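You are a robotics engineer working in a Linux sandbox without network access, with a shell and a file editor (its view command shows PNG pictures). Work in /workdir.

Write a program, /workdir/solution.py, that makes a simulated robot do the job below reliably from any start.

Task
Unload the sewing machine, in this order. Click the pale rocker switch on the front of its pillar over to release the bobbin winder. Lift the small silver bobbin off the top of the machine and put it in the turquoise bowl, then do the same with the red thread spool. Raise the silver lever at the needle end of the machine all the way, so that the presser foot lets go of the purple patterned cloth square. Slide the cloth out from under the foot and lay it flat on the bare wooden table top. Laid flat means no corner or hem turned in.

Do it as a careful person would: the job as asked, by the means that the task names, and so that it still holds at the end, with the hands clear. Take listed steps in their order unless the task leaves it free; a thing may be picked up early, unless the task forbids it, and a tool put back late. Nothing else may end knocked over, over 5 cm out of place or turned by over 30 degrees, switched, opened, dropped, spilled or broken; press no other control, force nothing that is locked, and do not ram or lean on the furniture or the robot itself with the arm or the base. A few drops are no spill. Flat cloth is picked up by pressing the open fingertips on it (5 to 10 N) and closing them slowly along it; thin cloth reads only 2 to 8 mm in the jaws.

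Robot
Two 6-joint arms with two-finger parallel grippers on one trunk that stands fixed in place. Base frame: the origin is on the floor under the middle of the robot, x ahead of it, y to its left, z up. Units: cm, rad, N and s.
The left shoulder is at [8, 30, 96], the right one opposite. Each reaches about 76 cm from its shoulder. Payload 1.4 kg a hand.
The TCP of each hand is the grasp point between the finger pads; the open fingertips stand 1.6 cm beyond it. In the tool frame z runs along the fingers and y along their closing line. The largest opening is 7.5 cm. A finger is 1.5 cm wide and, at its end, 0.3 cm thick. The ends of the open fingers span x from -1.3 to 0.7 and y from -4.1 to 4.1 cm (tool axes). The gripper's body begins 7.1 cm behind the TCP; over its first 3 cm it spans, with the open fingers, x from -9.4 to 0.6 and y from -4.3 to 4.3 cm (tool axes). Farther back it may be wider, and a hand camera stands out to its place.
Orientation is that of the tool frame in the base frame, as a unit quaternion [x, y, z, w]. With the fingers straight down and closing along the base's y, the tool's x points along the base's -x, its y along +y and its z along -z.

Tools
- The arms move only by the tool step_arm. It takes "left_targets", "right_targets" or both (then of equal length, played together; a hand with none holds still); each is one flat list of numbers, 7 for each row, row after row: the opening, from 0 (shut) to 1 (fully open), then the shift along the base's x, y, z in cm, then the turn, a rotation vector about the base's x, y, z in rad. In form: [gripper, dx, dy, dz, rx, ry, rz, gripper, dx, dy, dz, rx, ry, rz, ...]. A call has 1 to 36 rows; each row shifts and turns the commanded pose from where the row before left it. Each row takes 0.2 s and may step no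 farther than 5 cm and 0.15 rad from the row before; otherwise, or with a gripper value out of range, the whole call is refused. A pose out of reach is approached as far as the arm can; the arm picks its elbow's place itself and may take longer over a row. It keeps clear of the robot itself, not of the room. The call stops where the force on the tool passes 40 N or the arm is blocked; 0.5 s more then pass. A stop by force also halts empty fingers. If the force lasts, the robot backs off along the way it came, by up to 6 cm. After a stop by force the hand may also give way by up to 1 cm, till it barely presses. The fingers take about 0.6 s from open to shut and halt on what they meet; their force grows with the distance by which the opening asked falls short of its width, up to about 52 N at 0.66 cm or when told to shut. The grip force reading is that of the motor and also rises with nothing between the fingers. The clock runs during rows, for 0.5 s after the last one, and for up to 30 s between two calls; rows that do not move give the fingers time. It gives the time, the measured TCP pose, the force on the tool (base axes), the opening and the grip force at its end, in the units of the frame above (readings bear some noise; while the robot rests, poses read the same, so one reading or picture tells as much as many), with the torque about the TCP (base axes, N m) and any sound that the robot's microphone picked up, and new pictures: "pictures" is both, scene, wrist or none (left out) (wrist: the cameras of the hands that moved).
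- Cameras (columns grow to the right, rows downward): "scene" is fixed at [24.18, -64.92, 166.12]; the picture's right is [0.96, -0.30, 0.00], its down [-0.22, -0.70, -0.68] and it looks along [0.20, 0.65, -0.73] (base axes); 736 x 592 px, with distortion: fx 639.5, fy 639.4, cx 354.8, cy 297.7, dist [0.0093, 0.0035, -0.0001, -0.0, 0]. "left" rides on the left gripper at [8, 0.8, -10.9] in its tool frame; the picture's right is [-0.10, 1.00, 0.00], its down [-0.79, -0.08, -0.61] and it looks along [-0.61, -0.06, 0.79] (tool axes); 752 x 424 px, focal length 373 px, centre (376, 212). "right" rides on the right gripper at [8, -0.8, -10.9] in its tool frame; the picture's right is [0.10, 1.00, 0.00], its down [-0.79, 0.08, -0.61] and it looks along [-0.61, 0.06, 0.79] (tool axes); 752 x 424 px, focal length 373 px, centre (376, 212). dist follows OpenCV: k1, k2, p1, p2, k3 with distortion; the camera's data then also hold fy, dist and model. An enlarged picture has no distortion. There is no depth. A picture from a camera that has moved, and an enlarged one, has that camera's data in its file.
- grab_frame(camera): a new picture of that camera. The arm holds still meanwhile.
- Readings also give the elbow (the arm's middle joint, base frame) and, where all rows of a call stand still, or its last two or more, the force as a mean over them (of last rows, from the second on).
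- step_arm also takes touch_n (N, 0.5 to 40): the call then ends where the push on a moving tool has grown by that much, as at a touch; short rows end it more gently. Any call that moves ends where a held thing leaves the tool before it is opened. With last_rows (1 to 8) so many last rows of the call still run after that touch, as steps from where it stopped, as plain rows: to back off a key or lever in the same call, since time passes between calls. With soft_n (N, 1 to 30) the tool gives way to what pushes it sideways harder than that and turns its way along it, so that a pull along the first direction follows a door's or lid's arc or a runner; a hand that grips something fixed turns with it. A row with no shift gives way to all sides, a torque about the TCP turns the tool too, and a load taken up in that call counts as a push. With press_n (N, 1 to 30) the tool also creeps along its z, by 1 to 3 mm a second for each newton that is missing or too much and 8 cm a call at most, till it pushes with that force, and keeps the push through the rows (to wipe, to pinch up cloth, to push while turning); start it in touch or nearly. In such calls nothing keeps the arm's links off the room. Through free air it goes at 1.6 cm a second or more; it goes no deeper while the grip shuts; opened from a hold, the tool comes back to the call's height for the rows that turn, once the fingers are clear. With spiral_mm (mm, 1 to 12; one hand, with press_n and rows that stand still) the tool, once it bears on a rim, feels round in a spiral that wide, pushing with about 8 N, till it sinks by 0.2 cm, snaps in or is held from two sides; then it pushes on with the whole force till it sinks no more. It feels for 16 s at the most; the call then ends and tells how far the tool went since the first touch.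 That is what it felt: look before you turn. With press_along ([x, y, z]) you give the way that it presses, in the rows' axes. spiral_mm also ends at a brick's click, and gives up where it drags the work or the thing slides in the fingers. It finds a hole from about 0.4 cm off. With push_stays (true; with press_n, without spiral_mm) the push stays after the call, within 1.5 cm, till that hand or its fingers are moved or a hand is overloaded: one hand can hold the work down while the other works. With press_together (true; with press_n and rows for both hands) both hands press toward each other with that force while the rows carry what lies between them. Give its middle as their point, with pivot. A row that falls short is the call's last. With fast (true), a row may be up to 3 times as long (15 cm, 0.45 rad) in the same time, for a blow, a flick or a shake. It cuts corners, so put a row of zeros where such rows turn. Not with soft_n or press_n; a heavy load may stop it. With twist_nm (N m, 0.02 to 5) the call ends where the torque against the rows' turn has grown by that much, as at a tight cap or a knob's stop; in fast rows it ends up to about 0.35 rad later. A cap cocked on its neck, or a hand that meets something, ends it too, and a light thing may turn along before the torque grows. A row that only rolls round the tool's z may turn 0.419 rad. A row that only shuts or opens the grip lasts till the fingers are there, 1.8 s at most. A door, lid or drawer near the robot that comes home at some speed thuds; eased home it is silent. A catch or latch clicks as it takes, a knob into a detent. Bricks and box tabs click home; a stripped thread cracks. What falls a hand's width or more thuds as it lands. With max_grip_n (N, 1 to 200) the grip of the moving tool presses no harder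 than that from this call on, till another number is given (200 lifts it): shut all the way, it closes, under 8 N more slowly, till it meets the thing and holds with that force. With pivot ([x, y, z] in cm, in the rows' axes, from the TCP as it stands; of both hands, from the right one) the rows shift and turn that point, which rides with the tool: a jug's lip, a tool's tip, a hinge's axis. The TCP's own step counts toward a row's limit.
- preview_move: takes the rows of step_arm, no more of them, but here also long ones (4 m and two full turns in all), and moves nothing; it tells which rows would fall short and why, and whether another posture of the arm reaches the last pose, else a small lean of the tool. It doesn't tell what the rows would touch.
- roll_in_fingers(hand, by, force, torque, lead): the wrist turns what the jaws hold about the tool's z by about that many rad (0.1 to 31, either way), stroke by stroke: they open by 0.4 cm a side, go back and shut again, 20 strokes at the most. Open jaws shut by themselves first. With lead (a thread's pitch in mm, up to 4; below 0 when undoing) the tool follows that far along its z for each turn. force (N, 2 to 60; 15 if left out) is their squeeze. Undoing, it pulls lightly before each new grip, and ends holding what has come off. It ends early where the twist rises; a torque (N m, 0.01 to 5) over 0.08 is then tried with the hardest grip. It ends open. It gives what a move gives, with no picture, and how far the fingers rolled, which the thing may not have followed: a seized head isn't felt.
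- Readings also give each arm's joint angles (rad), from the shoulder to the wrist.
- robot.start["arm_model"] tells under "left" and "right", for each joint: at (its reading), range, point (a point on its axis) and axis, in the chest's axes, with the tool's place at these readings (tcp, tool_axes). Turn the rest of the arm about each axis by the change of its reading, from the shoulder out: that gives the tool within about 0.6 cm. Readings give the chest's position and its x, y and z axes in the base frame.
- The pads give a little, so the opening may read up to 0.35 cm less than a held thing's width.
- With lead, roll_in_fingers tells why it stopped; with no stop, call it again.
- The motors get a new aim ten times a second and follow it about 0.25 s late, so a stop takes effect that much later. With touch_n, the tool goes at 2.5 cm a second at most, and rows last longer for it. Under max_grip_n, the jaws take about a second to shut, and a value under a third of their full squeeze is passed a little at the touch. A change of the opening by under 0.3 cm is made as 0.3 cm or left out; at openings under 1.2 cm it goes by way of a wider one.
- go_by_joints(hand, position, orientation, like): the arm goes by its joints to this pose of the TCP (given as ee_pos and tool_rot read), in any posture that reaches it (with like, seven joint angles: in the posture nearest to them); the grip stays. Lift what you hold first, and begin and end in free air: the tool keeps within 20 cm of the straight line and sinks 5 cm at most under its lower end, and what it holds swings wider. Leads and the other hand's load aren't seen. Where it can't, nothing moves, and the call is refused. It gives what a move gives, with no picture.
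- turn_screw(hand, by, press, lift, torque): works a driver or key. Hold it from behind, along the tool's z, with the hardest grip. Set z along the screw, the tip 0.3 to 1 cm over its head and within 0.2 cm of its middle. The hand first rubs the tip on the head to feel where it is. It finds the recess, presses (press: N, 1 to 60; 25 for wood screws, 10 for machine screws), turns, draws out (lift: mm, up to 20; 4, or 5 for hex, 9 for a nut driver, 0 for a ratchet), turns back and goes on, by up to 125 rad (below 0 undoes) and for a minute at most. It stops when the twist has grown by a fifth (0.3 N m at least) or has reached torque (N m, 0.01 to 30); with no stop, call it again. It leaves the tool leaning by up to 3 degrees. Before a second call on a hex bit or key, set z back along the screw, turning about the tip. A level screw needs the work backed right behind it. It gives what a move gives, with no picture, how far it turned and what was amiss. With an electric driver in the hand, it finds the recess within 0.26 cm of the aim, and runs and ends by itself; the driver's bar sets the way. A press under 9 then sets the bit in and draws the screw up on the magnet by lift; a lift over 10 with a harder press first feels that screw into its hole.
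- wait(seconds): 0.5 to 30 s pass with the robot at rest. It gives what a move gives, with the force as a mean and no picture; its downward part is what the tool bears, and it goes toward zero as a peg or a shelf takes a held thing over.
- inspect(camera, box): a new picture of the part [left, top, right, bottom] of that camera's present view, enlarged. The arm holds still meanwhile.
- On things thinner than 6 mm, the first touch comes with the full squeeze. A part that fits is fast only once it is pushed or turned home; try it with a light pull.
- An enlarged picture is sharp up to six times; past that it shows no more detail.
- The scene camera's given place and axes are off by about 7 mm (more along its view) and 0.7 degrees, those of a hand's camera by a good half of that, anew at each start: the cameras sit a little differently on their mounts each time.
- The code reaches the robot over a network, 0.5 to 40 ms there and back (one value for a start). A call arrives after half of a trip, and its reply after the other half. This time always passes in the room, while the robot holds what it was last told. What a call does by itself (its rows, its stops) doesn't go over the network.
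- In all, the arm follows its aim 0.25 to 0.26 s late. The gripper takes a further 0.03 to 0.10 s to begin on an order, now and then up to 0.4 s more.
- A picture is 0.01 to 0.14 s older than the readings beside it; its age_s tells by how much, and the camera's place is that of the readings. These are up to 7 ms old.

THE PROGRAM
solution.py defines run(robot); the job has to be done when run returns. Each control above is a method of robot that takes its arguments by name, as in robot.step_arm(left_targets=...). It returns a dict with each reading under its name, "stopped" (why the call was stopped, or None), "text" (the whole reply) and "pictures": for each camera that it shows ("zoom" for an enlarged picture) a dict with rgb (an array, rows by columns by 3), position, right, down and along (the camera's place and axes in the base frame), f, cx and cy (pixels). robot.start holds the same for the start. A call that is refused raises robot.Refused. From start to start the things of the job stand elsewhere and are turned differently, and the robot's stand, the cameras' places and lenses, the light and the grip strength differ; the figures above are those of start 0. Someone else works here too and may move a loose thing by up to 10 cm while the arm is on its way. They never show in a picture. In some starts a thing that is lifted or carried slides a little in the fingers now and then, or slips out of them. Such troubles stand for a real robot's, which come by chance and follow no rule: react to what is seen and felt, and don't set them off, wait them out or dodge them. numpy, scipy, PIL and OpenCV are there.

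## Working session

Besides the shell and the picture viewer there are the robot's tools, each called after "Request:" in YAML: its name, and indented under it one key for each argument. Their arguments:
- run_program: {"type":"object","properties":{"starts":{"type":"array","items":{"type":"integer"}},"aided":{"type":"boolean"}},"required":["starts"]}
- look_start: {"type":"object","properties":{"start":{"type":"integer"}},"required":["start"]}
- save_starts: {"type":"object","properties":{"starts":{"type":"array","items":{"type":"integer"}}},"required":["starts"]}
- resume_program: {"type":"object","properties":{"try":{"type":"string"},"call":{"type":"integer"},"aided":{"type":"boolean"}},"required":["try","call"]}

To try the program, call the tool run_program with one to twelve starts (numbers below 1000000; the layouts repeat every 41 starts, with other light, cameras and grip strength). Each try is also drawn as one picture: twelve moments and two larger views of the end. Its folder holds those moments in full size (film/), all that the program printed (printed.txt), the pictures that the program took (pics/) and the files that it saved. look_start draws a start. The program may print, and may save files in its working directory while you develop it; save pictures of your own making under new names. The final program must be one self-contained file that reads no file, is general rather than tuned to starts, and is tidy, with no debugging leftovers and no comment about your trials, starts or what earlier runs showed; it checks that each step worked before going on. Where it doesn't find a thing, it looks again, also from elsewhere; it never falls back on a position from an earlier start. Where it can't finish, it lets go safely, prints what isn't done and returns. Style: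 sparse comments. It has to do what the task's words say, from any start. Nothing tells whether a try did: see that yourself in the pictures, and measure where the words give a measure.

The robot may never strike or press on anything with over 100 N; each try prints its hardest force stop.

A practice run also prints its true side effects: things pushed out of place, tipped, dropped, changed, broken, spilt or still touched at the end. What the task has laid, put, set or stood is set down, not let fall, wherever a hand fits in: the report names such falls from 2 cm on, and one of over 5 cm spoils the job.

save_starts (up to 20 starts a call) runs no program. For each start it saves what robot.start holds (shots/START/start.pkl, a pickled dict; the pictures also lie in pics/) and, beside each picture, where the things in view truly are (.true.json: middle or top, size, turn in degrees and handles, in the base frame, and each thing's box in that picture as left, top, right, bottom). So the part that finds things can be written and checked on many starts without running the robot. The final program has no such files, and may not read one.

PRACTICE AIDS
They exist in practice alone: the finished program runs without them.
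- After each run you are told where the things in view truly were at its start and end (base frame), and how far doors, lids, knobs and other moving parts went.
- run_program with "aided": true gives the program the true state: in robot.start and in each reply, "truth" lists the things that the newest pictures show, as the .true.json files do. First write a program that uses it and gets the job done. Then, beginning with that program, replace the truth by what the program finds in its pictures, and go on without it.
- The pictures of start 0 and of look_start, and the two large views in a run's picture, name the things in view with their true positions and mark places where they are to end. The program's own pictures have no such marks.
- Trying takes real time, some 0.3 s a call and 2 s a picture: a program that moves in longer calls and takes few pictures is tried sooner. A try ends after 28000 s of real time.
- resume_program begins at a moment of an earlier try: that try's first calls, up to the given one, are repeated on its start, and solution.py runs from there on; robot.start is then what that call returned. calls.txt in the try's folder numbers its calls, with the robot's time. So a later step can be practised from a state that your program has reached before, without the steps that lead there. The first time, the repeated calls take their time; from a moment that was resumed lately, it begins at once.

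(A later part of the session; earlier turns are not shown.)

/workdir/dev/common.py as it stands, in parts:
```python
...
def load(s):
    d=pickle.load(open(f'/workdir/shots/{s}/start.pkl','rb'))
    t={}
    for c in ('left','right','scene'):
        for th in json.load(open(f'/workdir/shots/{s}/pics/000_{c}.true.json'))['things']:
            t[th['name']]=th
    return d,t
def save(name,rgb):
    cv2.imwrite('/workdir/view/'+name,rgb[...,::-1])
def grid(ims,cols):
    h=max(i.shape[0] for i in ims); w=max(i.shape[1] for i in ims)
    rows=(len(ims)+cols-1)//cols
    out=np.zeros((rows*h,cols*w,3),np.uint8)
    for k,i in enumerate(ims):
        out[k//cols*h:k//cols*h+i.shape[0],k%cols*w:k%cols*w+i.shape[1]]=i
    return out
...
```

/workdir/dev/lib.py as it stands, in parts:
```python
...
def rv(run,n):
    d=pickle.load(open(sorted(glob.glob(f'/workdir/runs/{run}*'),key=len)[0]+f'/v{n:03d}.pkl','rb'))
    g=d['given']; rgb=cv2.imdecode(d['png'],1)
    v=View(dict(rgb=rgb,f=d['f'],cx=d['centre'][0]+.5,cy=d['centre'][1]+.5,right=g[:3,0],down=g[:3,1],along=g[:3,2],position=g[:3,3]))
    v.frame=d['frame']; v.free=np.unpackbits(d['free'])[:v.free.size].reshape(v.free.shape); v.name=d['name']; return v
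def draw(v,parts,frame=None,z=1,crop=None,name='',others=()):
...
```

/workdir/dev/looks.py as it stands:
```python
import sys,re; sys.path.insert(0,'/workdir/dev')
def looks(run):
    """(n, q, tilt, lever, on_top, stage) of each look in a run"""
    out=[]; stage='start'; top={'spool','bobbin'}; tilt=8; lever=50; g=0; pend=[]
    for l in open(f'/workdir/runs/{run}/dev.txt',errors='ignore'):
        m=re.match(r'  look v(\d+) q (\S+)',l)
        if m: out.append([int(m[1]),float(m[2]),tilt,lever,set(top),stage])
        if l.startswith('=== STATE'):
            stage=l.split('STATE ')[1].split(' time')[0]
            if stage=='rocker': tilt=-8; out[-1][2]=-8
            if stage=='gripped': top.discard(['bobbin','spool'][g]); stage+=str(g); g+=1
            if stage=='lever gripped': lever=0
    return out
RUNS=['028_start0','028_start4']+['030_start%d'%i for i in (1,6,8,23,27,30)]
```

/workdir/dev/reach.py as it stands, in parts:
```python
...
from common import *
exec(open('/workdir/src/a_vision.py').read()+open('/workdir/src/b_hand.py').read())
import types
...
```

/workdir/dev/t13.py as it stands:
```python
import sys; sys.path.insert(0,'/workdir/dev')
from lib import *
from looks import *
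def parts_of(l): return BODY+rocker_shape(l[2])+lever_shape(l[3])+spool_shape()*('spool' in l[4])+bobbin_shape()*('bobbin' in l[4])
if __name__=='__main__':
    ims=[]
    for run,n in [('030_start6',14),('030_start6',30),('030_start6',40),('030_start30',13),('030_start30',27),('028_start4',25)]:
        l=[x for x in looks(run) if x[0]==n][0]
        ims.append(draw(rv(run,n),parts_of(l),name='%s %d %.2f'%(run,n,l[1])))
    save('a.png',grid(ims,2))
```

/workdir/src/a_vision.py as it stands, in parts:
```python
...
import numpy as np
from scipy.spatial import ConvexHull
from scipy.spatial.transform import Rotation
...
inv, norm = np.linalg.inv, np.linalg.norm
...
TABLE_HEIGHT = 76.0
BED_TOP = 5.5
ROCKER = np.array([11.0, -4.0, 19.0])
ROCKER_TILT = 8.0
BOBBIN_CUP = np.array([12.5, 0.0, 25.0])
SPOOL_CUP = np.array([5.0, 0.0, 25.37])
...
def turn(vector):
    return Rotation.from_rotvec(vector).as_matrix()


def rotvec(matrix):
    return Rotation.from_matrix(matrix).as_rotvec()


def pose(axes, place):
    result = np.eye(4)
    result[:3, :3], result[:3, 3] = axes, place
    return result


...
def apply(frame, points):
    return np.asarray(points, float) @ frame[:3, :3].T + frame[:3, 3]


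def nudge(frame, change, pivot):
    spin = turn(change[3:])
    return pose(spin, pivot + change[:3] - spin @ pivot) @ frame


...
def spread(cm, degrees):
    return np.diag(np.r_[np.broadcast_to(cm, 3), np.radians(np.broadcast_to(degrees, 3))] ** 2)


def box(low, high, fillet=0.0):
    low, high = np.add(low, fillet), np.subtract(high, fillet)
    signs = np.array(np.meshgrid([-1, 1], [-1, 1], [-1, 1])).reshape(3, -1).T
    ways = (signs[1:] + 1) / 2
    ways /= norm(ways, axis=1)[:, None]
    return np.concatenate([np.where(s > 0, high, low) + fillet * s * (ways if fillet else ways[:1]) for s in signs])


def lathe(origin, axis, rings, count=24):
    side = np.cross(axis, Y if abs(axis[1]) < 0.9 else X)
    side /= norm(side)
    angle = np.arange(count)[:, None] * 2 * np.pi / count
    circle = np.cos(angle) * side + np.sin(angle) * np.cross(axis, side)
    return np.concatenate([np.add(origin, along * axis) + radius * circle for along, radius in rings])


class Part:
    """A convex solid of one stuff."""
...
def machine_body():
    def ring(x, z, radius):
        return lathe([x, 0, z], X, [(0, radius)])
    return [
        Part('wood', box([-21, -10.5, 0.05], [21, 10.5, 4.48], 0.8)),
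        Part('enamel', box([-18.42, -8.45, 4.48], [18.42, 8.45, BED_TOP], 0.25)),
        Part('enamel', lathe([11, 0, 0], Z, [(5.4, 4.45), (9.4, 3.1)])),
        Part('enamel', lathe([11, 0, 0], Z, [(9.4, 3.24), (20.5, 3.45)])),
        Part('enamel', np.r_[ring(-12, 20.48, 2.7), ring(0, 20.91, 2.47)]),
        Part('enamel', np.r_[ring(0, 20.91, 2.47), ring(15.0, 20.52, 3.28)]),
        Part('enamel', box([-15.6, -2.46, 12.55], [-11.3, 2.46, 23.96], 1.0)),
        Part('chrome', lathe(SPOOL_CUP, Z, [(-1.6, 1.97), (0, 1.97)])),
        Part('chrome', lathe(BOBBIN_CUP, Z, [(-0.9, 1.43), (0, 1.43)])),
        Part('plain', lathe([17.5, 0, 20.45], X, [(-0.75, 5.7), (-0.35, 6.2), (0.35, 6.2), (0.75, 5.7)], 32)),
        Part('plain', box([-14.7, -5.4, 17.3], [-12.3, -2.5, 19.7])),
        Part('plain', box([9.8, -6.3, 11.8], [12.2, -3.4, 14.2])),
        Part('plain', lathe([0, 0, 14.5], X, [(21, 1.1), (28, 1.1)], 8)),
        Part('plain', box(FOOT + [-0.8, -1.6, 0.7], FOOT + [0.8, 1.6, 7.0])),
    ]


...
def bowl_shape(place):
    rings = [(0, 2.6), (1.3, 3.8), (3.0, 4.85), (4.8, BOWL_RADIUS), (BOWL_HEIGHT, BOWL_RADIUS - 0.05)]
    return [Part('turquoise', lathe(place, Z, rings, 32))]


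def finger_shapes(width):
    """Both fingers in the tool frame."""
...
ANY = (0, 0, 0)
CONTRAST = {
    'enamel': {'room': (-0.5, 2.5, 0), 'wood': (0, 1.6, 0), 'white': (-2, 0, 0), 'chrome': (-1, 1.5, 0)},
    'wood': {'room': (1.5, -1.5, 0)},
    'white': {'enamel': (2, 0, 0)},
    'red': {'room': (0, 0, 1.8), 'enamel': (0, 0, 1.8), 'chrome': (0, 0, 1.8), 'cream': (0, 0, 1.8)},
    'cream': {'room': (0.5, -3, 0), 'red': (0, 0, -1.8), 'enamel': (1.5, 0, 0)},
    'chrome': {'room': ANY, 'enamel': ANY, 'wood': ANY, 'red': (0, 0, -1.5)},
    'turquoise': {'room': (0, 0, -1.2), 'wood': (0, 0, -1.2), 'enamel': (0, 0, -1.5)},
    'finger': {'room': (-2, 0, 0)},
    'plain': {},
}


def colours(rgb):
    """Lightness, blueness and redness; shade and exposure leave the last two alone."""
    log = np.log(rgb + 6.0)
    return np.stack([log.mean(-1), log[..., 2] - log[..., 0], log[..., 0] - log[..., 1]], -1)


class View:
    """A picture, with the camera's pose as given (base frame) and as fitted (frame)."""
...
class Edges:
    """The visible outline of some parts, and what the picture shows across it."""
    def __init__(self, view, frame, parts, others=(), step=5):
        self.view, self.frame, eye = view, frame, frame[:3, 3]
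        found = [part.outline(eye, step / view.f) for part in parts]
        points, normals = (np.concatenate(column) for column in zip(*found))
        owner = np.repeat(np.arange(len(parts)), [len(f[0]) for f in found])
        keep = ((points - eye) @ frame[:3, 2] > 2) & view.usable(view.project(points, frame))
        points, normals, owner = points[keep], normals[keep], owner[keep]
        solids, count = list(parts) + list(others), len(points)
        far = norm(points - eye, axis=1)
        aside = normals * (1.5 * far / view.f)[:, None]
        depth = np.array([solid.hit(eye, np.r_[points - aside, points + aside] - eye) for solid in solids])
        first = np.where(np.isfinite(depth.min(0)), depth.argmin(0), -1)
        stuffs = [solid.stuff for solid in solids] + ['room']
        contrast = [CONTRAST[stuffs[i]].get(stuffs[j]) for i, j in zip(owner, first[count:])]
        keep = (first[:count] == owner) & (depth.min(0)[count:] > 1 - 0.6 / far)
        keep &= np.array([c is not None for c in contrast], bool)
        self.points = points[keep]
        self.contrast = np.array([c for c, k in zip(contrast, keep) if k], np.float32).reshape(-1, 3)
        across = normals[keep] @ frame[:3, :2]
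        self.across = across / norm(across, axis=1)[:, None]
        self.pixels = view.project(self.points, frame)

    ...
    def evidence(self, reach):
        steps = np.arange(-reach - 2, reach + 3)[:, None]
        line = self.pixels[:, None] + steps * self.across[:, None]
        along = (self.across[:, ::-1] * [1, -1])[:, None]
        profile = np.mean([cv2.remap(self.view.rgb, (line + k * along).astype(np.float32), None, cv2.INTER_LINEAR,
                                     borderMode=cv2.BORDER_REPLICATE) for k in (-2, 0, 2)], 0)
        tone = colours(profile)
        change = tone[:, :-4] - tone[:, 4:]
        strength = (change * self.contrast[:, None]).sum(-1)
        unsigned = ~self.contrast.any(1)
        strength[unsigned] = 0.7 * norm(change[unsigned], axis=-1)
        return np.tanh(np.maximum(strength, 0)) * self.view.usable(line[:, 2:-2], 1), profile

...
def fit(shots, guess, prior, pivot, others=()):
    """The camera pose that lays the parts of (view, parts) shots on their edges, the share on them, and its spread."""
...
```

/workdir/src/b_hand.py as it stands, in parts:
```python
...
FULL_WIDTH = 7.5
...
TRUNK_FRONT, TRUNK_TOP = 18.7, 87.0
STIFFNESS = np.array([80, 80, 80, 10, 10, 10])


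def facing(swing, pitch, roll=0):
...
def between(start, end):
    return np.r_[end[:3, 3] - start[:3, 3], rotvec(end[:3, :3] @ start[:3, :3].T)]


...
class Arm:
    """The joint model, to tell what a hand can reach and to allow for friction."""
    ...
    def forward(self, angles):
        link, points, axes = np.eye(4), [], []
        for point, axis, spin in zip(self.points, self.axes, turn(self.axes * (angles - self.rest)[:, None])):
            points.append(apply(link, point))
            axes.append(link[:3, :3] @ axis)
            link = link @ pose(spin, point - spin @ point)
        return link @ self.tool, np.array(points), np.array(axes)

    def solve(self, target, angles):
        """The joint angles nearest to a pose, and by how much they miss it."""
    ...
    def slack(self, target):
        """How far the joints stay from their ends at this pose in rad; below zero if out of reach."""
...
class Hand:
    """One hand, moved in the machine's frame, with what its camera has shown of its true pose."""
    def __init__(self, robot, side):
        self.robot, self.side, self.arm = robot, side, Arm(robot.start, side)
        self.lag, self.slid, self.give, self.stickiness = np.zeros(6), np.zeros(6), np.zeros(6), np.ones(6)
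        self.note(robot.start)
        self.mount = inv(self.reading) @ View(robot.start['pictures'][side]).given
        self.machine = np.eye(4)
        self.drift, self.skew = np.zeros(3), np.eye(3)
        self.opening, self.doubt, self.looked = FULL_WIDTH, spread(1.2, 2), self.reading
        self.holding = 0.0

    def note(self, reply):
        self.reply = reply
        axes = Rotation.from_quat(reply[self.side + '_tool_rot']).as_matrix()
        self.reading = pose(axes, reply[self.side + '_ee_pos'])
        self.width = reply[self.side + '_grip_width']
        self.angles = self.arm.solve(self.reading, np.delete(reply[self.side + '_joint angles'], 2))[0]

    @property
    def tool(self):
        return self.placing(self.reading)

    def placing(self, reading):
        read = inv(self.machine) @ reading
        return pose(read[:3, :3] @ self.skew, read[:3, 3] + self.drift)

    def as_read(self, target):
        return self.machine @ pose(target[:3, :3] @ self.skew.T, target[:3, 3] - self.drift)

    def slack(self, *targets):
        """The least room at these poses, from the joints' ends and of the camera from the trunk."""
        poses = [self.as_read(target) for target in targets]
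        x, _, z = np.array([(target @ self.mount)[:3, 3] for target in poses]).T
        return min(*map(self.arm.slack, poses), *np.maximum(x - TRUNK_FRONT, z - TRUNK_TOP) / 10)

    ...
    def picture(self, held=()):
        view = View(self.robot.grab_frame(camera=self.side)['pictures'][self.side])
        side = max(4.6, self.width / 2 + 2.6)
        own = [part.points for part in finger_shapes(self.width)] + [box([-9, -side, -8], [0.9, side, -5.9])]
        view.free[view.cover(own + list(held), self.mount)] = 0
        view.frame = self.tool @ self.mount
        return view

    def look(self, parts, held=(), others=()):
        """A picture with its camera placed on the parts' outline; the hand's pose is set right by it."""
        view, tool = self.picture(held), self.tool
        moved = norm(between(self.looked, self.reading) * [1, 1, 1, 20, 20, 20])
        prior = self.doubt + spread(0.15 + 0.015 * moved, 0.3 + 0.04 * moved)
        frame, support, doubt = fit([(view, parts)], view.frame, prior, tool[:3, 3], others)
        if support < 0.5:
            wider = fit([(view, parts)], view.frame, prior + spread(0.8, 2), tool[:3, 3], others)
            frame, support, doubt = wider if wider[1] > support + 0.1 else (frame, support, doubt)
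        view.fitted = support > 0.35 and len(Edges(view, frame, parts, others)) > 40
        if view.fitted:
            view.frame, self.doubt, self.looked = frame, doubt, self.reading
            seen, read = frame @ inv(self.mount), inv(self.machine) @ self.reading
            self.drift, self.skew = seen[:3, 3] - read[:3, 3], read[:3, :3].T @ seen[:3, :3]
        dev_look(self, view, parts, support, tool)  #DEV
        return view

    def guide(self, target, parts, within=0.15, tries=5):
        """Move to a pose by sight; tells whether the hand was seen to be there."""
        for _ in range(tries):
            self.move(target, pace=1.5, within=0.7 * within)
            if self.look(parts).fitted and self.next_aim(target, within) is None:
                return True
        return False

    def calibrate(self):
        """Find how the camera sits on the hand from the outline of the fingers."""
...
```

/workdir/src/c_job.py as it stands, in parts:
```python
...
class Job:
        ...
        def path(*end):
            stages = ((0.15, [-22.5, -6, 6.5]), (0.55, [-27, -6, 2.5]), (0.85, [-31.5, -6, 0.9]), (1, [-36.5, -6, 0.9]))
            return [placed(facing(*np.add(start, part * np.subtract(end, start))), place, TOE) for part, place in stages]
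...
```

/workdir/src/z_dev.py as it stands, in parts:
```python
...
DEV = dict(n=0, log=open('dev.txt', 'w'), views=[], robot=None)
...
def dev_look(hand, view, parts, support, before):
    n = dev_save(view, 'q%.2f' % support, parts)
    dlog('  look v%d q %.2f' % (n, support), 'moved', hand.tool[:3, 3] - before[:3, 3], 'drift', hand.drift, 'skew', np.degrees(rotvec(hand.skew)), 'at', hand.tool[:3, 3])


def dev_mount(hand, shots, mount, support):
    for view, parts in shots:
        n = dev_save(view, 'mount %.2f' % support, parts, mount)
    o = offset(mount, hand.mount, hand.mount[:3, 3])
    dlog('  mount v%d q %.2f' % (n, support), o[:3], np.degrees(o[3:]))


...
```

View /workdir/view/a.png

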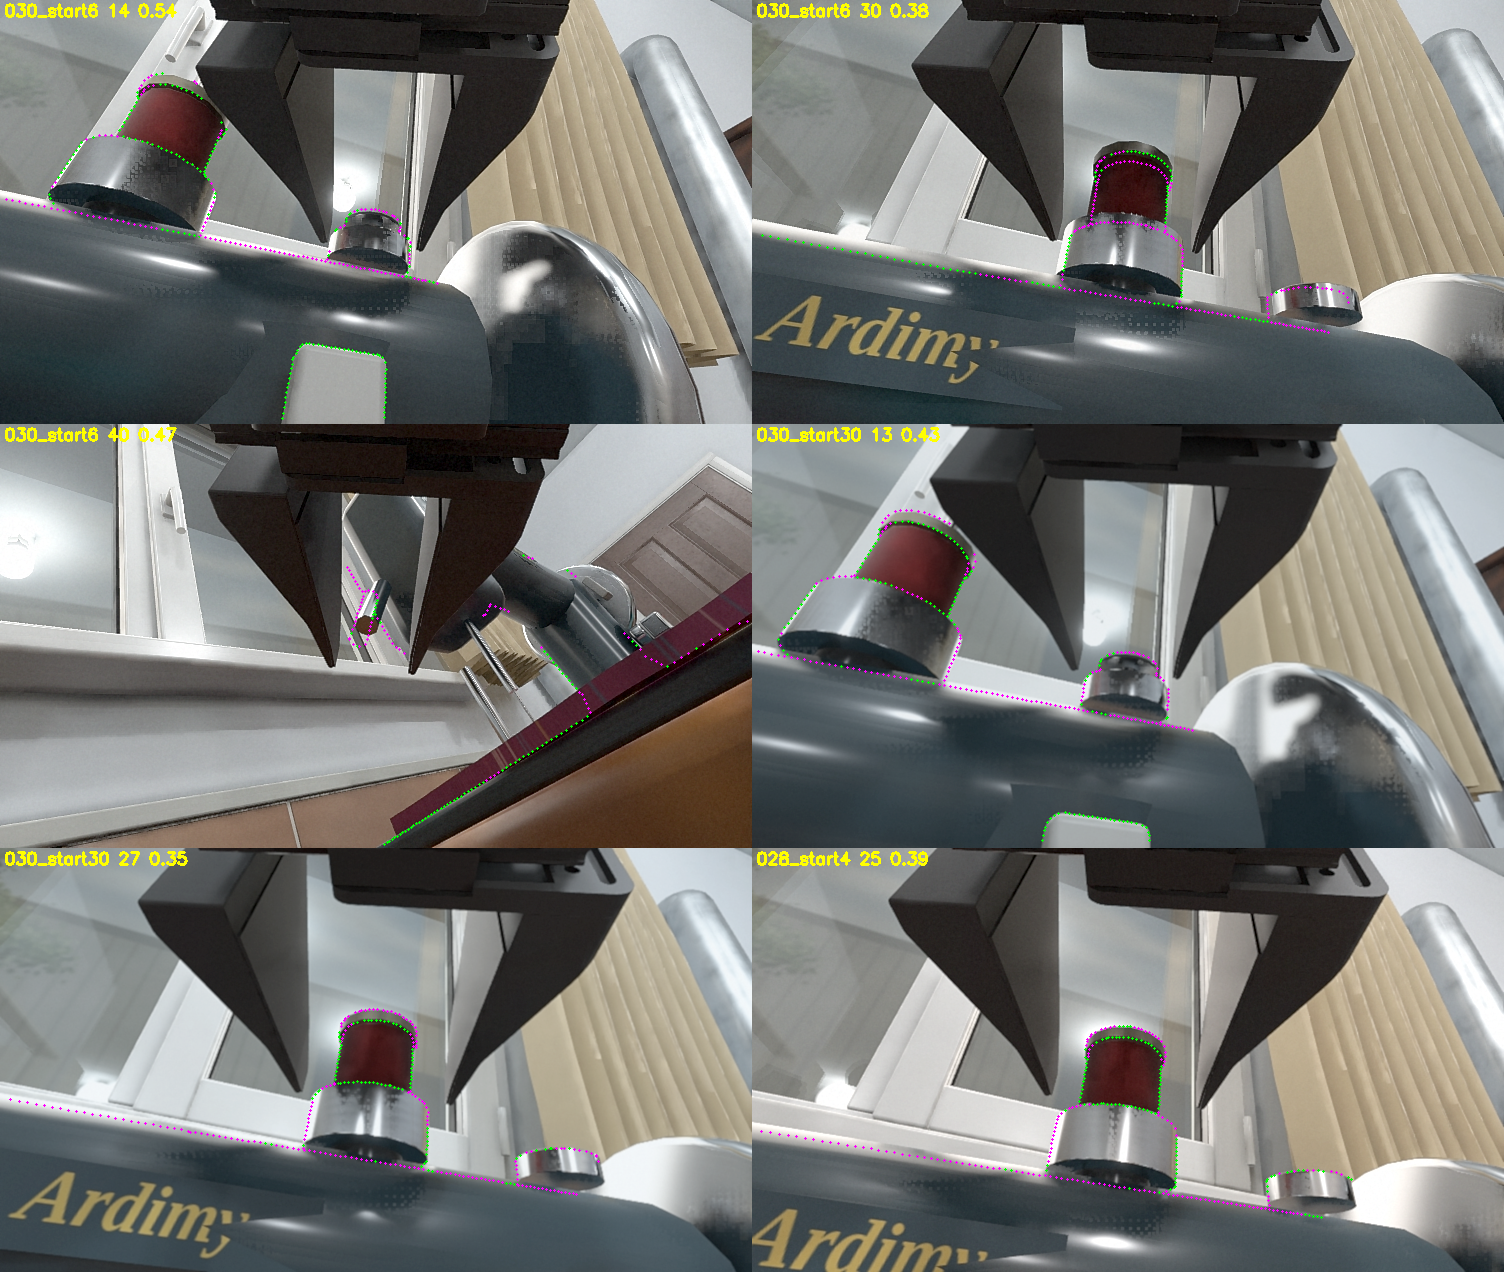

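```bash
cd /workdir; cat > dev/t14.py <<'E'
import sys; sys.path.insert(0,'/workdir/dev')
from lib import *
from looks import *
data={}
for run in RUNS:
    st=pickle.load(open(f'runs/{run}/state_rocker.pkl','rb')); h=st['hands']['right']; M=h['machine']; mount=h['mount']
    arm=Arm.__new__(Arm); arm.__dict__.update(st['arms']['right'])
    v0=rv(run,1)
    rows=[]
    nominal=None
    for l in looks(run):
        if l[5] in('lever','pinched') or l[1]<0.45: continue
        d=pickle.load(open(f'runs/{run}/v{l[0]:03d}.pkl','rb'))
        rows.append((l,d['given'],d['frame']))
    import json
    # given mount from the first pictures
    j=json.load(open(f'runs/{run}/pics/000_right.json'))
    m0=pose(turn(rotvec(np.c_[[0.10,1.0,0.0],[-0.79,0.08,-0.61],[-0.61,0.06,0.79]])),[8,-0.8,-10.9])
    out=[]
    for l,g,f in rows:
        reading=g@inv(m0); read=inv(M)@reading; seen=f@inv(mount)
        q=arm.solve(reading,arm.rest)[0]
        out.append((l,read,seen,q,reading))
    data[run]=(out,M,arm.__dict__)
pickle.dump(data,open('dev/looks.pkl','wb'))
for L in (0,10,15,20,25,30):
    J=[]
    for run,(out,M,_) in data.items():
        ds=[]
        for l,read,seen,q,_ in out:
            ds.append(apply(seen,-Z*L)-apply(read,-Z*L))
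        # predicted TCP from the previous look
        for a,b in zip(out,out[1:]):
            if norm(between(a[1],b[1])[3:])<0.3: continue
            skew=a[1][:3,:3].T@a[2][:3,:3]; drift=apply(a[2],-Z*L)-apply(a[1],-Z*L)
            axes=b[1][:3,:3]@skew; p=apply(b[1],-Z*L)+drift+axes@Z*L
            J.append(np.r_[p-b[2][:3,3],np.degrees(norm(rotvec(axes@b[2][:3,:3].T)))])
    J=np.array(J); print(L,len(J),'rms',np.sqrt((J**2).mean(0)),'max',np.abs(J).max(0))
E
python3 dev/t14.py
```

```text
0 44 rms [0.32 0.37 0.58 1.49] max [0.87 1.39 2.04 5.79]
10 44 rms [0.31 0.31 0.5  1.49] max [0.75 1.16 1.82 5.79]
15 44 rms [0.32 0.37 0.48 1.49] max [0.7  1.18 1.71 5.79]
20 44 rms [0.34 0.45 0.49 1.49] max [0.71 1.52 1.63 5.79]
25 44 rms [0.37 0.55 0.52 1.49] max [0.8  1.86 2.03 5.79]
30 44 rms [0.4  0.67 0.57 1.49] max [0.89 2.2  2.43 5.79]
```

```bash
cd /workdir; cat > dev/t15.py <<'E'
import sys; sys.path.insert(0,'/workdir/dev')
from lib import *
from scipy.optimize import least_squares
data=pickle.load(open('dev/looks.pkl','rb'))
for run,(out,M,ad) in data.items():
    arm=Arm.__new__(Arm); arm.__dict__.update(ad)
    # one look per stage: best q
    keep=[]
    for o in out:
        if keep and norm(between(keep[-1][1],o[1])[3:])<0.3 and norm(between(keep[-1][1],o[1])[:3])<9:
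            if o[0][1]>keep[-1][0][1]: keep[-1]=o
        else: keep.append(o)
    def res(x):
        Mx=nudge(M,np.r_[x[6:9],0,0,x[9]],M[:3,3]); r=[]
        for l,read,seen,q,reading in keep:
            t=inv(Mx)@arm.forward(q+x[:6])[0]@inv(arm.forward(q)[0])@reading
            r.append(between(t,seen)*[1,1,1,15,15,15])
        return np.r_[np.ravel(r),x[:6]*3,x[6:9]*0.2,x[9]*10]
    s=least_squares(res,np.zeros(10),loss='soft_l1',f_scale=0.3)
    R=res(s.x)[:6*len(keep)].reshape(-1,6)
    print(run,'dq',np.degrees(s.x[:6]).round(1),'M',s.x[6:9],np.degrees(s.x[9]).round(1))
    for o,r in zip(keep,R): print('    v%d %s q%.2f'%(o[0][0],o[0][5],o[0][1]),r[:3],np.degrees(r[3:]/15).round(1),'drift',o[2][:3,3]-o[1][:3,3])
E
python3 dev/t15.py | head -90
```

```text
028_start0 dq [ 0.3 -0.5 -0.5 -0.5  0.5 -1.7] M [-0.37 -0.45 -0.06] 0.4
    v4 start q0.86 [0.14 0.17 0.04] [ 0.2 -0.  -0.5] drift [0.21 1.03 1.09]
    v10 rocker q0.66 [ 0.04 -0.04 -0.2 ] [ 0.8 -0.4  0.3] drift [-0.    0.65  1.07]
    v15 gripped0 q0.85 [-0.08 -0.01  0.23] [0.3 0.1 0.2] drift [0.09 0.9  1.13]
    v22 bobbin q0.77 [ 0.06 -0.02 -0.08] [ 0.1 -0.6  0.4] drift [0.01 0.7  1.17]
    v29 gripped1 q0.77 [-0.27  0.02  0.33] [-0.5 -0.6 -1.1] drift [-0.08  0.94  1.22]
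    v39 spool q0.68 [-0.12 -0.15 -0.22] [-0.1  0.1  0.5] drift [-0.3   0.76  0.89]
    v40 lever gripped q0.79 [ 0.17  0.05 -0.03] [ 0.6 -0.2 -0. ] drift [-0.09  0.97  0.97]
028_start4 dq [ 0.4 -0.6  0.  -0.9 -0.6 -0.6] M [ 1.44  0.22 -0.17] 0.3
    v4 start q0.77 [0.48 0.37 0.1 ] [0.5 0.1 0.3] drift [-0.73 -0.43  0.96]
    v9 ready q0.61 [-0.13  0.13  0.14] [ 0.6 -0.1  0.6] drift [-1.44 -0.82  1.16]
    v14 rocker q0.48 [ 0.08  0.07 -0.15] [ 0.7 -0.2  0. ] drift [-1.27 -0.87  0.98]
    v16 gripped0 q0.98 [-0.28 -0.37  0.22] [ 0.4 -0.3  0.1] drift [-1.33 -0.98  0.83]
    v24 bobbin q0.56 [ 0.03  0.11 -0.07] [ 0.6  0.  -0.4] drift [-1.33 -0.87  1.01]
    v28 gripped1 q0.98 [-0.24 -0.32  0.3 ] [ 0.3 -0.3 -0.2] drift [-1.3  -0.94  0.91]
    v35 spool q0.56 [ 0.03 -0.05 -0.27] [ 0.9 -0.3  0.3] drift [-1.39 -0.93  0.63]
    v38 lever gripped q0.90 [ 0.11 -0.06 -0.27] [ 0.6 -0.5 -0.2] drift [-1.32 -1.02  0.66]
030_start1 dq [-0.3  0.9 -0.8 -0.7  0.3 -0.5] M [ 2.53  0.99 -0.4 ] -0.8
    v4 start q0.88 [0.24 0.04 0.18] [0. 0. 0.] drift [ 0.09 -2.28  0.46]
    v8 ready q0.67 [-0.09  0.13 -0.03] [ 0.1 -0.1  0.4] drift [-0.5  -2.28  0.26]
    v11 rocker q0.55 [ 0.06 -0.03 -0.07] [ 0.3 -0.5 -0.2] drift [-0.48 -2.47  0.2 ]
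    v15 gripped0 q0.94 [-0.05 -0.06  0.15] [ 0.4 -0.3 -0.5] drift [-0.22 -2.39  0.32]
    v22 bobbin q0.67 [ 0.11 -0.07 -0.06] [ 0.4  0.4 -0.2] drift [-0.3  -2.44  0.3 ]
    v32 gripped1 q0.94 [-0.18  0.07  0.11] [ 0.4 -0.2 -0.4] drift [-0.37 -2.27  0.26]
    v37 spool q0.64 [-0.54 -0.17 -0.16] [-0.4 -0.4  0.6] drift [-1.23 -2.77  0.12]
    v39 lever gripped q0.85 [ 0.27  0.02 -0.08] [ 0.1 -0.6 -0.1] drift [-0.41 -2.58  0.23]
030_start6 dq [ 0.2  2.5 -1.5  3.3 -1.4 -0.1] M [ 1.18  0.61 -0.68] -0.1
    v4 start q0.81 [ 0.01 -0.17  0.17] [-0.1 -0.3 -0.4] drift [-1.06 -1.56 -1.15]
    v8 ready q0.59 [-0.16  0.14  0.19] [-1.1 -0.9  0.5] drift [-0.92 -0.64 -1.99]
    v14 rocker q0.54 [ 0.12  0.13 -0.01] [-0.4 -0.3  0.5] drift [-0.77 -0.72 -2.47]
    v16 gripped0 q0.78 [-0.02  0.08  0.21] [ 0.5 -0.5 -0.5] drift [-1.17 -1.89 -0.43]
    v23 bobbin q0.59 [-0.22 -0.73 -0.19] [-0.4 -0.  -0.9] drift [-1.05 -1.45 -2.33]
    v37 gripped1 q0.77 [0.15 0.02 0.22] [ 0.6 -0.5 -0.9] drift [-1.03 -2.02 -0.46]
    v40 spool q0.47 [-0.13 -0.4  -0.33] [0.9 3.2 2.1] drift [-1.06 -1.56 -2.48]
    v50 lever gripped q0.88 [ 0.29  0.74 -0.39] [ 0.4 -1.2  0.3] drift [-0.72 -0.17 -2.52]
030_start8 dq [ 0.5  0.6 -0.4  0.1  1.7  4. ] M [ 1.09  0.67 -0.49] -0.1
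    v4 start q0.87 [0.26 0.09 0.01] [-0.1 -0.1  0.1] drift [-0.17 -0.91  0.25]
    v8 ready q0.63 [-0.02  0.03  0.1 ] [ 0.1 -0.2  0.1] drift [-0.51 -0.89  0.24]
    v10 rocker q0.53 [-0.05 -0.01  0.04] [-0.1 -0.1  0.1] drift [-0.59 -0.91  0.18]
    v15 gripped0 q0.87 [-0.14  0.03  0.04] [ 0.3 -0.3 -0.1] drift [-0.55 -1.02  0.26]
    v22 bobbin q0.66 [0.02 0.09 0.02] [ 0.5  0.6 -0.3] drift [-0.54 -0.87  0.19]
    v32 gripped1 q0.96 [-0.16 -0.23  0.18] [-0.  -0.3 -0.3] drift [-0.58 -1.28  0.4 ]
    v34 spool q0.55 [-0.1  -0.18 -0.19] [ 0.3 -0.2  0.6] drift [-0.72 -1.53  0.11]
    v37 lever gripped q0.83 [ 0.29  0.06 -0.21] [ 0.6 -0.5  0.3] drift [-0.13 -1.37  0.23]
030_start23 dq [-0.8  0.5 -0.1 -1.   0.2 -0.3] M [ 2.02  0.6  -0.46] -0.4
    v4 start q0.79 [ 0.19 -0.03  0.09] [ 0.  -0.   0.2] drift [ 1.49 -1.58  0.59]
    v8 ready q0.58 [0.09 0.06 0.03] [-0.2  0.2 -0.1] drift [ 1.57 -1.76  0.58]
    v11 rocker q0.55 [-0.12 -0.07 -0.01] [-0.2 -0.   0.1] drift [ 1.38 -1.84  0.46]
    v15 gripped0 q0.83 [-0.12 -0.12 -0.  ] [ 0.3 -0.2  0.2] drift [ 1.24 -1.63  0.3 ]
    v22 bobbin q0.66 [0.08 0.19 0.09] [1.1 1.  0.3] drift [ 1.49 -1.5   0.55]
    v27 gripped1 q0.81 [-0.12 -0.11  0.02] [ 0.3 -0.3  0.1] drift [ 1.23 -1.62  0.32]
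    v34 spool q0.59 [-0.1  -0.07 -0.07] [ 0.7 -0.6  0.4] drift [ 1.31 -1.7   0.17]
    v37 lever gripped q0.85 [ 0.14  0.14 -0.13] [ 0.5 -0.8 -0.1] drift [ 1.56 -1.5   0.14]
030_start27 dq [-1.3  2.3 -2.9 -0.3 -1.9  0.5] M [2.81 0.75 0.19] -0.3
    v4 start q0.72 [ 0.07 -0.37  0.33] [ 0.  -0.1 -0.1] drift [ 0.07 -2.5   0.43]
    v8 ready q0.69 [-0.15  0.16 -0.16] [ 0.3 -0.1  0. ] drift [-0.27 -2.25 -0.43]
    v16 rocker q0.63 [ 0.04  0.04 -0.09] [ 0.5 -0.2 -0. ] drift [-0.16 -2.53 -0.46]
030_start30 dq [ 0.1  0.   0.3 -1.8  1.3  2.8] M [ 0.93 -0.05 -0.76] -0.1
    v4 start q0.68 [ 0.36  0.25 -0.06] [ 0.2 -0.2 -0. ] drift [ 0.66 -0.35  1.  ]
    v9 ready q0.62 [-0.   0.2  0.1] [ 0.1 -0.1  0.4] drift [ 0.09 -0.7   1.39]
    v14 rocker q0.47 [ 0.17  0.1  -0.06] [ 0.3 -0.1  0.1] drift [ 0.26 -0.71  1.21]
    v18 gripped0 q0.99 [-0.27 -0.38  0.02] [ 0.1 -0.   0.4] drift [ 0.14 -0.88  0.77]
    v23 bobbin q0.53 [ 0.12  0.   -0.04] [ 0.1 -0.5  0. ] drift [ 0.2  -0.82  1.23]
    v30 gripped1 q0.98 [-0.26 -0.45  0.23] [-0.  -0.5 -0.4] drift [ 0.18 -0.97  0.99]
    v38 spool q0.56 [-0.39 -0.11 -0.13] [0.6 0.4 0.8] drift [-0.35 -1.09  1.14]
    v40 lever gripped q0.89 [0.16 0.11 0.01] [1.3 0.1 0.2] drift [ 0.41 -1.02  1.43]
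```

```bash
cd /workdir; cp -r src src_old1; python3 - <<'E'
import re
p='src/a_vision.py'; s=open(p).read()
s=s.replace("""    return [
        Part('wood', box([-21, -10.5, 0.05]""","""    return [
        Part('table', box(TABLE_LOW, TABLE_HIGH)),
        Part('wood', box([-21, -10.5, 0.05]""")
s=s.replace("""BED_TOP = 5.5
""","""TABLE_LOW, TABLE_HIGH = np.array([-108.0, -24.1, -3.0]), np.array([36.0, 25.9, 0.0])
BED_TOP = 5.5
""")
s=s.replace("""        Part('plain', lathe([17.5, 0, 20.45]""","""        Part('shade', lathe(SPOOL_CUP, Z, [(-1.62, 1.97), (-1.6, 1.97)])),
        Part('shade', lathe(BOBBIN_CUP, Z, [(-0.92, 1.43), (-0.9, 1.43)])),
        Part('wheel', lathe([17.5, 0, 20.45]""")
a=s.index("CONTRAST = {"); b=s.index("def colours")
s=s[:a]+"""CONTRAST = {
    'enamel': {'room': (-1.3, 2, 0), 'table': (-0.5, 2.5, 0), 'wood': (0, 1.6, 0), 'white': (-2, 0, 0),
               'chrome': (-1, 1.5, 0), 'wheel': (-1, 1.5, 0)},
    'wood': {'room': (1.5, -1.5, 0), 'table': (1.5, -1.5, 0)},
    'white': {'enamel': (2, 0, 0)},
    'red': {'room': (0, 0, 1.8), 'table': (0, 0, 1.8), 'enamel': (0, 0, 1.8), 'chrome': (0, 0, 1.8), 'cream': (0, 0, 1.8)},
    'cream': {'room': ANY, 'table': (1.5, 0, 0), 'red': (0, 0, -1.8), 'enamel': (1.5, 0, 0)},
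    'chrome': {'room': ANY, 'table': ANY, 'enamel': ANY, 'wood': ANY, 'red': (0, 0, -1.5)},
    'shade': {'chrome': (-1.2, 0, 0), 'room': (-1.2, 0, 0)},
    'wheel': {'room': ANY},
    'turquoise': {'room': (0, 0, -1.2), 'table': (0, 0, -1.2), 'wood': (0, 0, -1.2), 'enamel': (0, 0, -1.5)},
    'finger': {'room': (-2.5, 1.5, -2.5)},
}


"""+s[b:]
s=s.replace("contrast = [CONTRAST[stuffs[i]].get(stuffs[j])","contrast = [CONTRAST.get(stuffs[i], {}).get(stuffs[j])")
s=s.replace("strength[unsigned] = 0.7 * norm","strength[unsigned] = 1.1 * norm")
open(p,'w').write(s)

p='src/b_hand.py'; s=open(p).read()
s=s.replace("""STIFFNESS = np.array([80, 80, 80, 10, 10, 10])
""","""STIFFNESS = np.array([80, 80, 80, 10, 10, 10])
JOINT_DOUBT, MACHINE_DOUBT, LOCAL_DOUBT = np.diag(np.radians([1, 1.5, 1.5, 2, 2, 2.5]) ** 2), spread([2, 2, 1], [0.5, 0.5, 2]), spread(0.3, 0.6)
""")
s=s.replace("""        self.note(robot.start)
        self.mount = inv(self.reading) @ View(robot.start['pictures'][side]).given
        self.machine = np.eye(4)
        self.drift, self.skew = np.zeros(3), np.eye(3)
        self.opening, self.doubt, self.looked = FULL_WIDTH, spread(1.2, 2), self.reading
        self.holding = 0.0
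""","""        self.note(robot.start)
        self.mount = inv(self.reading) @ View(robot.start['pictures'][side]).given
        self.machine, self.looked = np.eye(4), self.reading
        self.faults, self.doubt = np.zeros(18), block_diag(JOINT_DOUBT, MACHINE_DOUBT, LOCAL_DOUBT)
        self.opening, self.holding = FULL_WIDTH, 0.0
""")
a=s.index("    @property\n    def tool"); b=s.index("    def slack(self, *targets)")
s=s[:a]+'''    def effects(self, angles):
        """How the tool's pose is changed by the faults: offsets of the joints and of the machine, and a local rest."""
        tool, points, axes = self.arm.forward(angles)
        place, points, axes = apply(inv(self.machine), tool[:3, 3]), apply(inv(self.machine), points), axes @ self.machine[:3, :3]
        whole = np.eye(6)
        whole[:3, 3:] = np.cross(np.eye(3), place).T
        return np.c_[np.c_[np.cross(axes, place - points), axes].T, whole, np.eye(6)]

    def placing(self, reading, angles=None):
        read = inv(self.machine) @ reading
        return nudge(read, self.effects(self.angles if angles is None else angles) @ self.faults, read[:3, 3])

    def as_read(self, target, angles=None):
        return self.machine @ nudge(target, -self.effects(self.angles if angles is None else angles) @ self.faults, target[:3, 3])

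    @property
    def tool(self):
        return self.placing(self.reading)

'''+s[b:]
a=s.index("    def look(self"); b=s.index("    def guide(")
s=s[:a]+'''    def look(self, parts, held=(), others=()):
        """A picture with its camera placed on the parts' outline; the hand's pose is set right by it."""
        view, tool = self.picture(held), self.tool
        kept = np.exp(-0.05 - norm(between(self.looked, self.reading) * [1, 1, 1, 20, 20, 20]) / 40)
        fade, effects = np.r_[np.ones(12), np.full(6, kept)], self.effects(self.angles)
        self.doubt, self.looked = self.doubt * np.outer(fade, fade), self.reading
        self.doubt[12:, 12:] += (1 - kept ** 2) * LOCAL_DOUBT
        prior = effects @ self.doubt @ effects.T
        frame, support, left = fit([(view, parts)], view.frame, prior, tool[:3, 3], others)
        if support < 0.55:
            more = spread(0.8, 2)
            wider = fit([(view, parts)], view.frame, prior + more, tool[:3, 3], others)
            if wider[1] > max(support + 0.12, 0.45):
                frame, support, left = wider
                prior, self.doubt[12:, 12:] = prior + more, self.doubt[12:, 12:] + more
        view.fitted = support > 0.35 and len(Edges(view, frame, parts, others)) > 40
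        if view.fitted:
            gain = self.doubt @ effects.T @ inv(prior)
            self.faults += gain @ between(tool, frame @ inv(self.mount))
            self.doubt -= gain @ (prior - left) @ gain.T
            view.frame = frame
        view.support, view.prior = support, prior  #DEV
        dev_look(self, view, parts, support, tool)  #DEV
        return view

'''+s[b:]
open(p,'w').write(s)
p='src/a_vision.py'; s=open(p).read()
s=s.replace("from scipy.spatial import ConvexHull","from scipy.linalg import block_diag\nfrom scipy.spatial import ConvexHull")
open(p,'w').write(s)
E
cat > dev/t16.py <<'E'
import sys,types; sys.path.insert(0,'/workdir/dev')
from lib import *
from looks import *
from t13 import parts_of
def replay(run,verbose=True,keep=None):
    st=pickle.load(open(f'runs/{run}/state_rocker.pkl','rb')); h=st['hands']['right']
    s=int(run.split('start')[1]); d,t=load(s)
    hand=Hand(types.SimpleNamespace(start=d),'right'); m0=hand.mount; hand.machine=h['machine']
    shots=[(rv(run,2),finger_shapes(7.5)),(rv(run,3),finger_shapes(2.5))]
    hand.mount,q,_=fit(shots,m0,spread(0.3,0.3),m0[:3,3])
    res=[]
    for l in looks(run):
        if l[5] in('lever','pinched'): continue
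        v=rv(run,l[0]); old=v.frame@inv(hand.mount)
        hand.reading=v.given@inv(m0); hand.angles=hand.arm.solve(hand.reading,hand.arm.rest)[0]
        def pic(held=(),v=v): v.frame=hand.tool@hand.mount; return v
        hand.picture=pic
        before=hand.tool
        others=bowl_shape(st['rest']['bowl']) if l[5].startswith('gripped') else ()
        hand.look(parts_of(l),(),others)
        j=between(before,hand.tool)
        res.append((l,v.support,j,between(old,hand.tool),v))
        if verbose: print('  v%d %-9s q %.2f (%.2f)'%(l[0],l[5][:9],v.support,l[1]),'jump',j[:3],np.degrees(j[3:]).round(1),'prior',np.sqrt(np.diag(v.prior))[:3],'vs old',between(old,hand.tool)[:3])
    return res,hand,q
if __name__=='__main__':
    for run in sys.argv[1:] or RUNS:
        res,hand,q=replay(run,len(sys.argv)>1)
        print(run,'mount %.2f'%q,np.degrees(hand.faults[:6]).round(1))
        print('  q',' '.join('%02d'%(100*r[1]) for r in res)); print('  j',' '.join('%02d'%(100*norm(r[2][:3])) for r in res[1:]))
E
time python3 dev/t16.py 030_start6
```

```text
  v4 start     q 0.81 (0.81) jump [-1.07 -1.17 -1.25] [-3.5  2.5  0.8] prior [2.38 2.22 2.09] vs old [-0.09 -0.07 -0.03]
  v6 ready     q 0.79 (0.56) jump [ 0.04  0.31 -0.3 ] [-0.3 -0.4  0.6] prior [0.42 0.47 0.33] vs old [ 0.01  0.18 -0.23]
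  v7 ready     q 0.80 (0.58) jump [ 0.08 -0.02 -0.01] [-0.1 -0.1  0.1] prior [0.15 0.16 0.16] vs old [ 0.01  0.06 -0.22]
  v8 ready     q 0.80 (0.59) jump [-0.13  0.03 -0.05] [-0.1  0.   0.2] prior [0.16 0.16 0.16] vs old [-0.01  0.01 -0.27]
  v10 rocker    q 0.50 (0.49) jump [ 0.17 -0.09  0.13] [-0.  -0.  -0.1] prior [0.23 0.24 0.22] vs old [-0.01  0.01 -0.03]
  v11 rocker    q 0.54 (0.46) jump [ 0.09 -0.07 -0.11] [0.1 0.  0.1] prior [0.17 0.2  0.17] vs old [-0.    0.    0.01]
  v12 rocker    q 0.52 (0.48) jump [ 0.01 -0.   -0.05] [-0.  0.  0.] prior [0.11 0.12 0.1 ] vs old [0.   0.04 0.02]
  v13 rocker    q 0.59 (0.44) jump [ 0.04 -0.02  0.05] [-0.1 -0.1  0.2] prior [0.16 0.16 0.15] vs old [0.01 0.02 0.02]
  v14 rocker    q 0.61 (0.54) jump [-0.05  0.02 -0.06] [-0.  0. -0.] prior [0.12 0.12 0.12] vs old [ 0.   -0.01  0.01]
  v16 gripped0  q 0.80 (0.78) jump [0.1  0.1  0.23] [ 0.5 -0.1 -0.5] prior [0.38 0.38 0.35] vs old [ 0.24 -0.06  0.15]
  v18 gripped0  q 0.62 (0.62) jump [0.05 0.04 0.03] [-0.  -0.  -0.1] prior [0.27 0.22 0.23] vs old [ 0.14 -0.08  0.09]
  v21 gripped0  q 0.66 (0.70) jump [ 0.08 -0.06 -0.08] [-0.   0.  -0.2] prior [0.27 0.19 0.2 ] vs old [ 0.12 -0.02  0.08]
  v23 bobbin    q 0.64 (0.59) jump [-0.08  0.18 -0.11] [0.  0.4 0.1] prior [0.34 0.32 0.31] vs old [0.47 0.88 0.09]
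  v24 bobbin    q 0.56 (0.42) jump [-0.07 -0.05 -0.07] [ 0.1 -0.1  0. ] prior [0.18 0.22 0.18] vs old [0.42 0.84 0.01]
  v25 bobbin    q 0.56 (0.33) jump [-0.22 -0.05 -0.02] [ 0.  -0.1 -0.1] prior [0.15 0.17 0.15] vs old [ 0.2   0.79 -0.04]
  v26 bobbin    q 0.62 (0.32) jump [-0.03 -0.02 -0.01] [-0.1 -0.1  0.1] prior [0.1  0.11 0.1 ] vs old [ 0.17  0.77 -0.06]
  v27 bobbin    q 0.62 (0.32) jump [-0.01 -0.01 -0.01] [-0.  -0.   0.1] prior [0.1  0.11 0.1 ] vs old [ 0.16  0.76 -0.07]
  v28 bobbin    q 0.62 (0.31) jump [-0.01 -0.01 -0.01] [-0.  -0.   0.1] prior [0.1  0.11 0.1 ] vs old [ 0.16  0.75 -0.07]
  v29 bobbin    q 0.63 (0.31) jump [-0.01 -0.   -0.  ] [-0.  -0.   0.1] prior [0.1  0.11 0.1 ] vs old [ 0.15  0.75 -0.08]
  v30 bobbin    q 0.67 (0.38) jump [ 0.01 -0.01  0.01] [-0.   0.   0.1] prior [0.12 0.13 0.12] vs old [0.22 0.54 0.03]
  v32 gripped1  q 0.82 (0.50) jump [0.13 0.03 0.21] [ 0.3 -0.  -0.4] prior [0.33 0.32 0.32] vs old [-0.08 -0.66  1.35]
  v34 gripped1  q 0.59 (0.59) jump [ 0.07 -0.08  0.03] [-0.  -0.  -0.2] prior [0.25 0.2  0.21] vs old [ 0.42 -0.17  0.48]
  v37 gripped1  q 0.79 (0.77) jump [ 0.01  0.01 -0.06] [-0.   0.   0.1] prior [0.25 0.18 0.18] vs old [ 0.1  -0.04  0.15]
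  v39 spool     q 0.52 (0.21) jump [-0.12  0.29 -0.42] [-0.1 -0.3  0.5] prior [0.35 0.38 0.35] vs old [ 0.18  1.46 -1.94]
  v40 spool     q 0.62 (0.47) jump [0.03 0.02 0.  ] [ 0.1 -0.1  0. ] prior [0.18 0.17 0.16] vs old [0.25 0.97 0.06]
  v41 spool     q 0.67 (0.26) jump [ 0.18  0.01 -0.2 ] [-0.5 -0.4 -0.2] prior [0.82 0.82 0.81] vs old [ 0.39  1.11 -0.12]
  v42 spool     q 0.66 (0.27) jump [ 0.  0. -0.] [-0. -0. -0.] prior [0.13 0.14 0.1 ] vs old [ 0.39  1.12 -0.13]
  v43 spool     q 0.65 (0.28) jump [ 0.  0. -0.] [-0. -0. -0.] prior [0.12 0.12 0.1 ] vs old [ 0.4   1.12 -0.13]
  v44 spool     q 0.66 (0.28) jump [ 0.    0.01 -0.  ] [-0. -0. -0.] prior [0.11 0.12 0.1 ] vs old [ 0.39  1.12 -0.13]
  v45 spool     q 0.42 (0.33) jump [-0.04  0.06  0.04] [-0. -0.  0.] prior [0.15 0.15 0.14] vs old [ 0.33  1.16 -0.16]
  v46 spool     q 0.42 (0.34) jump [-0.01  0.02  0.01] [ 0. -0. -0.] prior [0.13 0.12 0.1 ] vs old [ 0.32  1.19 -0.15]
  v47 spool     q 0.50 (0.32) jump [-0.01  0.01 -0.  ] [ 0. -0. -0.] prior [0.12 0.12 0.1 ] vs old [ 0.31  1.2  -0.15]
  v48 spool     q 0.50 (0.31) jump [-0.    0.01  0.  ] [-0. -0. -0.] prior [0.12 0.12 0.1 ] vs old [ 0.31  1.21 -0.15]
  v49 spool     q 0.47 (0.33) jump [-0.02  0.02  0.  ] [-0. -0. -0.] prior [0.12 0.12 0.1 ] vs old [ 0.29  1.22 -0.15]
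  v50 lever gri q 0.85 (0.88) jump [ 0.18  0.04 -0.03] [ 0.4 -0.1 -0.1] prior [0.26 0.26 0.26] vs old [0.01 0.04 0.03]
030_start6 mount 0.64 [-0.   1.  -0.2  3.4 -1.8  0.7]
  q 80 78 80 80 50 54 52 59 61 80 61 66 64 55 55 61 61 61 62 67 82 58 79 52 61 66 66 65 65 42 41 50 50 47 84
  j 42 08 13 22 16 05 06 08 27 06 12 22 11 22 03 01 01 00 01 24 10 05 52 03 27 00 00 00 08 02 01 00 02 18
real	0m4.282s
user	0m7.878s
sys	0m0.250s
```

```bash
cd /workdir; python3 - <<'E'
p='src/b_hand.py'; s=open(p).read()
s=s.replace("""        view, tool = self.picture(held), self.tool
        kept =""","""        kept =""")
s=s.replace("""        self.doubt, self.looked = self.doubt * np.outer(fade, fade), self.reading
        self.doubt[12:, 12:] += (1 - kept ** 2) * LOCAL_DOUBT
        prior = effects @ self.doubt @ effects.T
""","""        self.faults, self.doubt, self.looked = self.faults * fade, self.doubt * np.outer(fade, fade), self.reading
        self.doubt[12:, 12:] += (1 - kept ** 2) * LOCAL_DOUBT
        view, tool, prior = self.picture(held), self.tool, effects @ self.doubt @ effects.T
""")
open(p,'w').write(s)
E
python3 dev/t16.py
cat > dev/t17.py <<'E'
import sys; sys.path.insert(0,'/workdir/dev')
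from t16 import *
ims=[]
for run,ns in [('030_start6',(14,30,44)),('030_start30',(13,27,38))]:
    res,_,_=replay(run,False)
    for r in res:
        if r[0][0] in ns: ims.append(draw(r[4],parts_of(r[0]),name='%s %d %.2f'%(run,r[0][0],r[1])))
save('a.png',grid(ims,2))
E
python3 dev/t17.py
```

```text
028_start0 mount 0.55 [-0.   0.2  0.  -2.  -0.1 -1.6]
  q 86 76 75 79 57 51 54 58 95 82 87 79 63 60 50 58 58 90 76 86 71 61 58 75 74
  j 48 05 03 25 04 05 08 38 08 05 19 05 21 11 23 06 33 06 08 12 02 11 07 23
028_start4 mount 0.66 [ 0.1  0.5 -0.  -2.3 -0.8 -0.4]
  q 79 77 76 78 78 54 53 66 61 87 80 89 58 63 65 63 90 74 96 57 67 68 78
  j 55 28 03 19 17 13 16 21 13 09 10 23 05 05 00 15 15 05 25 11 01 27
030_start1 mount 0.91 [-0.1  0.1  0.2 -0.9  0.  -0.4]
  q 84 83 81 85 62 56 57 64 95 77 85 63 62 72 69 92 87 94 59 54 56 64 67 83
  j 28 11 33 24 16 17 05 34 02 03 19 04 07 05 21 05 09 10 11 02 07 20 35
030_start6 mount 0.70 [-0.   1.1 -0.2  3.4 -1.8  0.5]
  q 80 78 80 79 50 51 53 58 61 80 55 60 65 59 58 63 64 63 63 65 84 60 79 52 60 64 66 66 68 41 40 40 40 39 79
  j 43 08 14 23 14 05 07 08 24 05 10 20 10 20 02 01 00 00 01 29 11 07 59 03 29 00 00 00 08 01 00 00 00 12
030_start8 mount 0.88 [ 0.2  0.5 -0.1 -0.1  1.7  4.3]
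  q 80 75 74 76 62 63 64 67 88 77 84 67 70 66 71 83 58 92 58 59 62 74
  j 74 15 13 04 11 06 01 10 07 11 21 09 16 07 26 11 10 28 10 04 24
030_start23 mount 0.71 [-0.2  0.3  0.1 -0.8  0.5 -0.1]
  q 81 76 74 77 55 62 62 62 82 71 74 62 64 64 59 81 73 79 61 62 66 72
  j 31 07 18 16 07 06 04 22 05 05 11 05 01 03 11 05 10 18 03 09 31
030_start27 mount 0.45 [-0.5  0.9 -1.  -0.7 -2.2  0.6]
  q 75 84 79 79 52 62 56 58 58 65 64 64
  j 77 06 22 15 24 15 00 03 31 08 02
030_start30 mount 0.63 [ 0.   0.1  0.4 -2.5  1.3  2.7]
  q 78 76 76 76 73 47 52 63 62 97 80 93 61 62 59 62 67 66 96 83 96 49 56 60 72
  j 81 17 02 17 15 07 06 04 14 08 03 18 21 03 03 02 00 30 14 04 21 10 08 22
```

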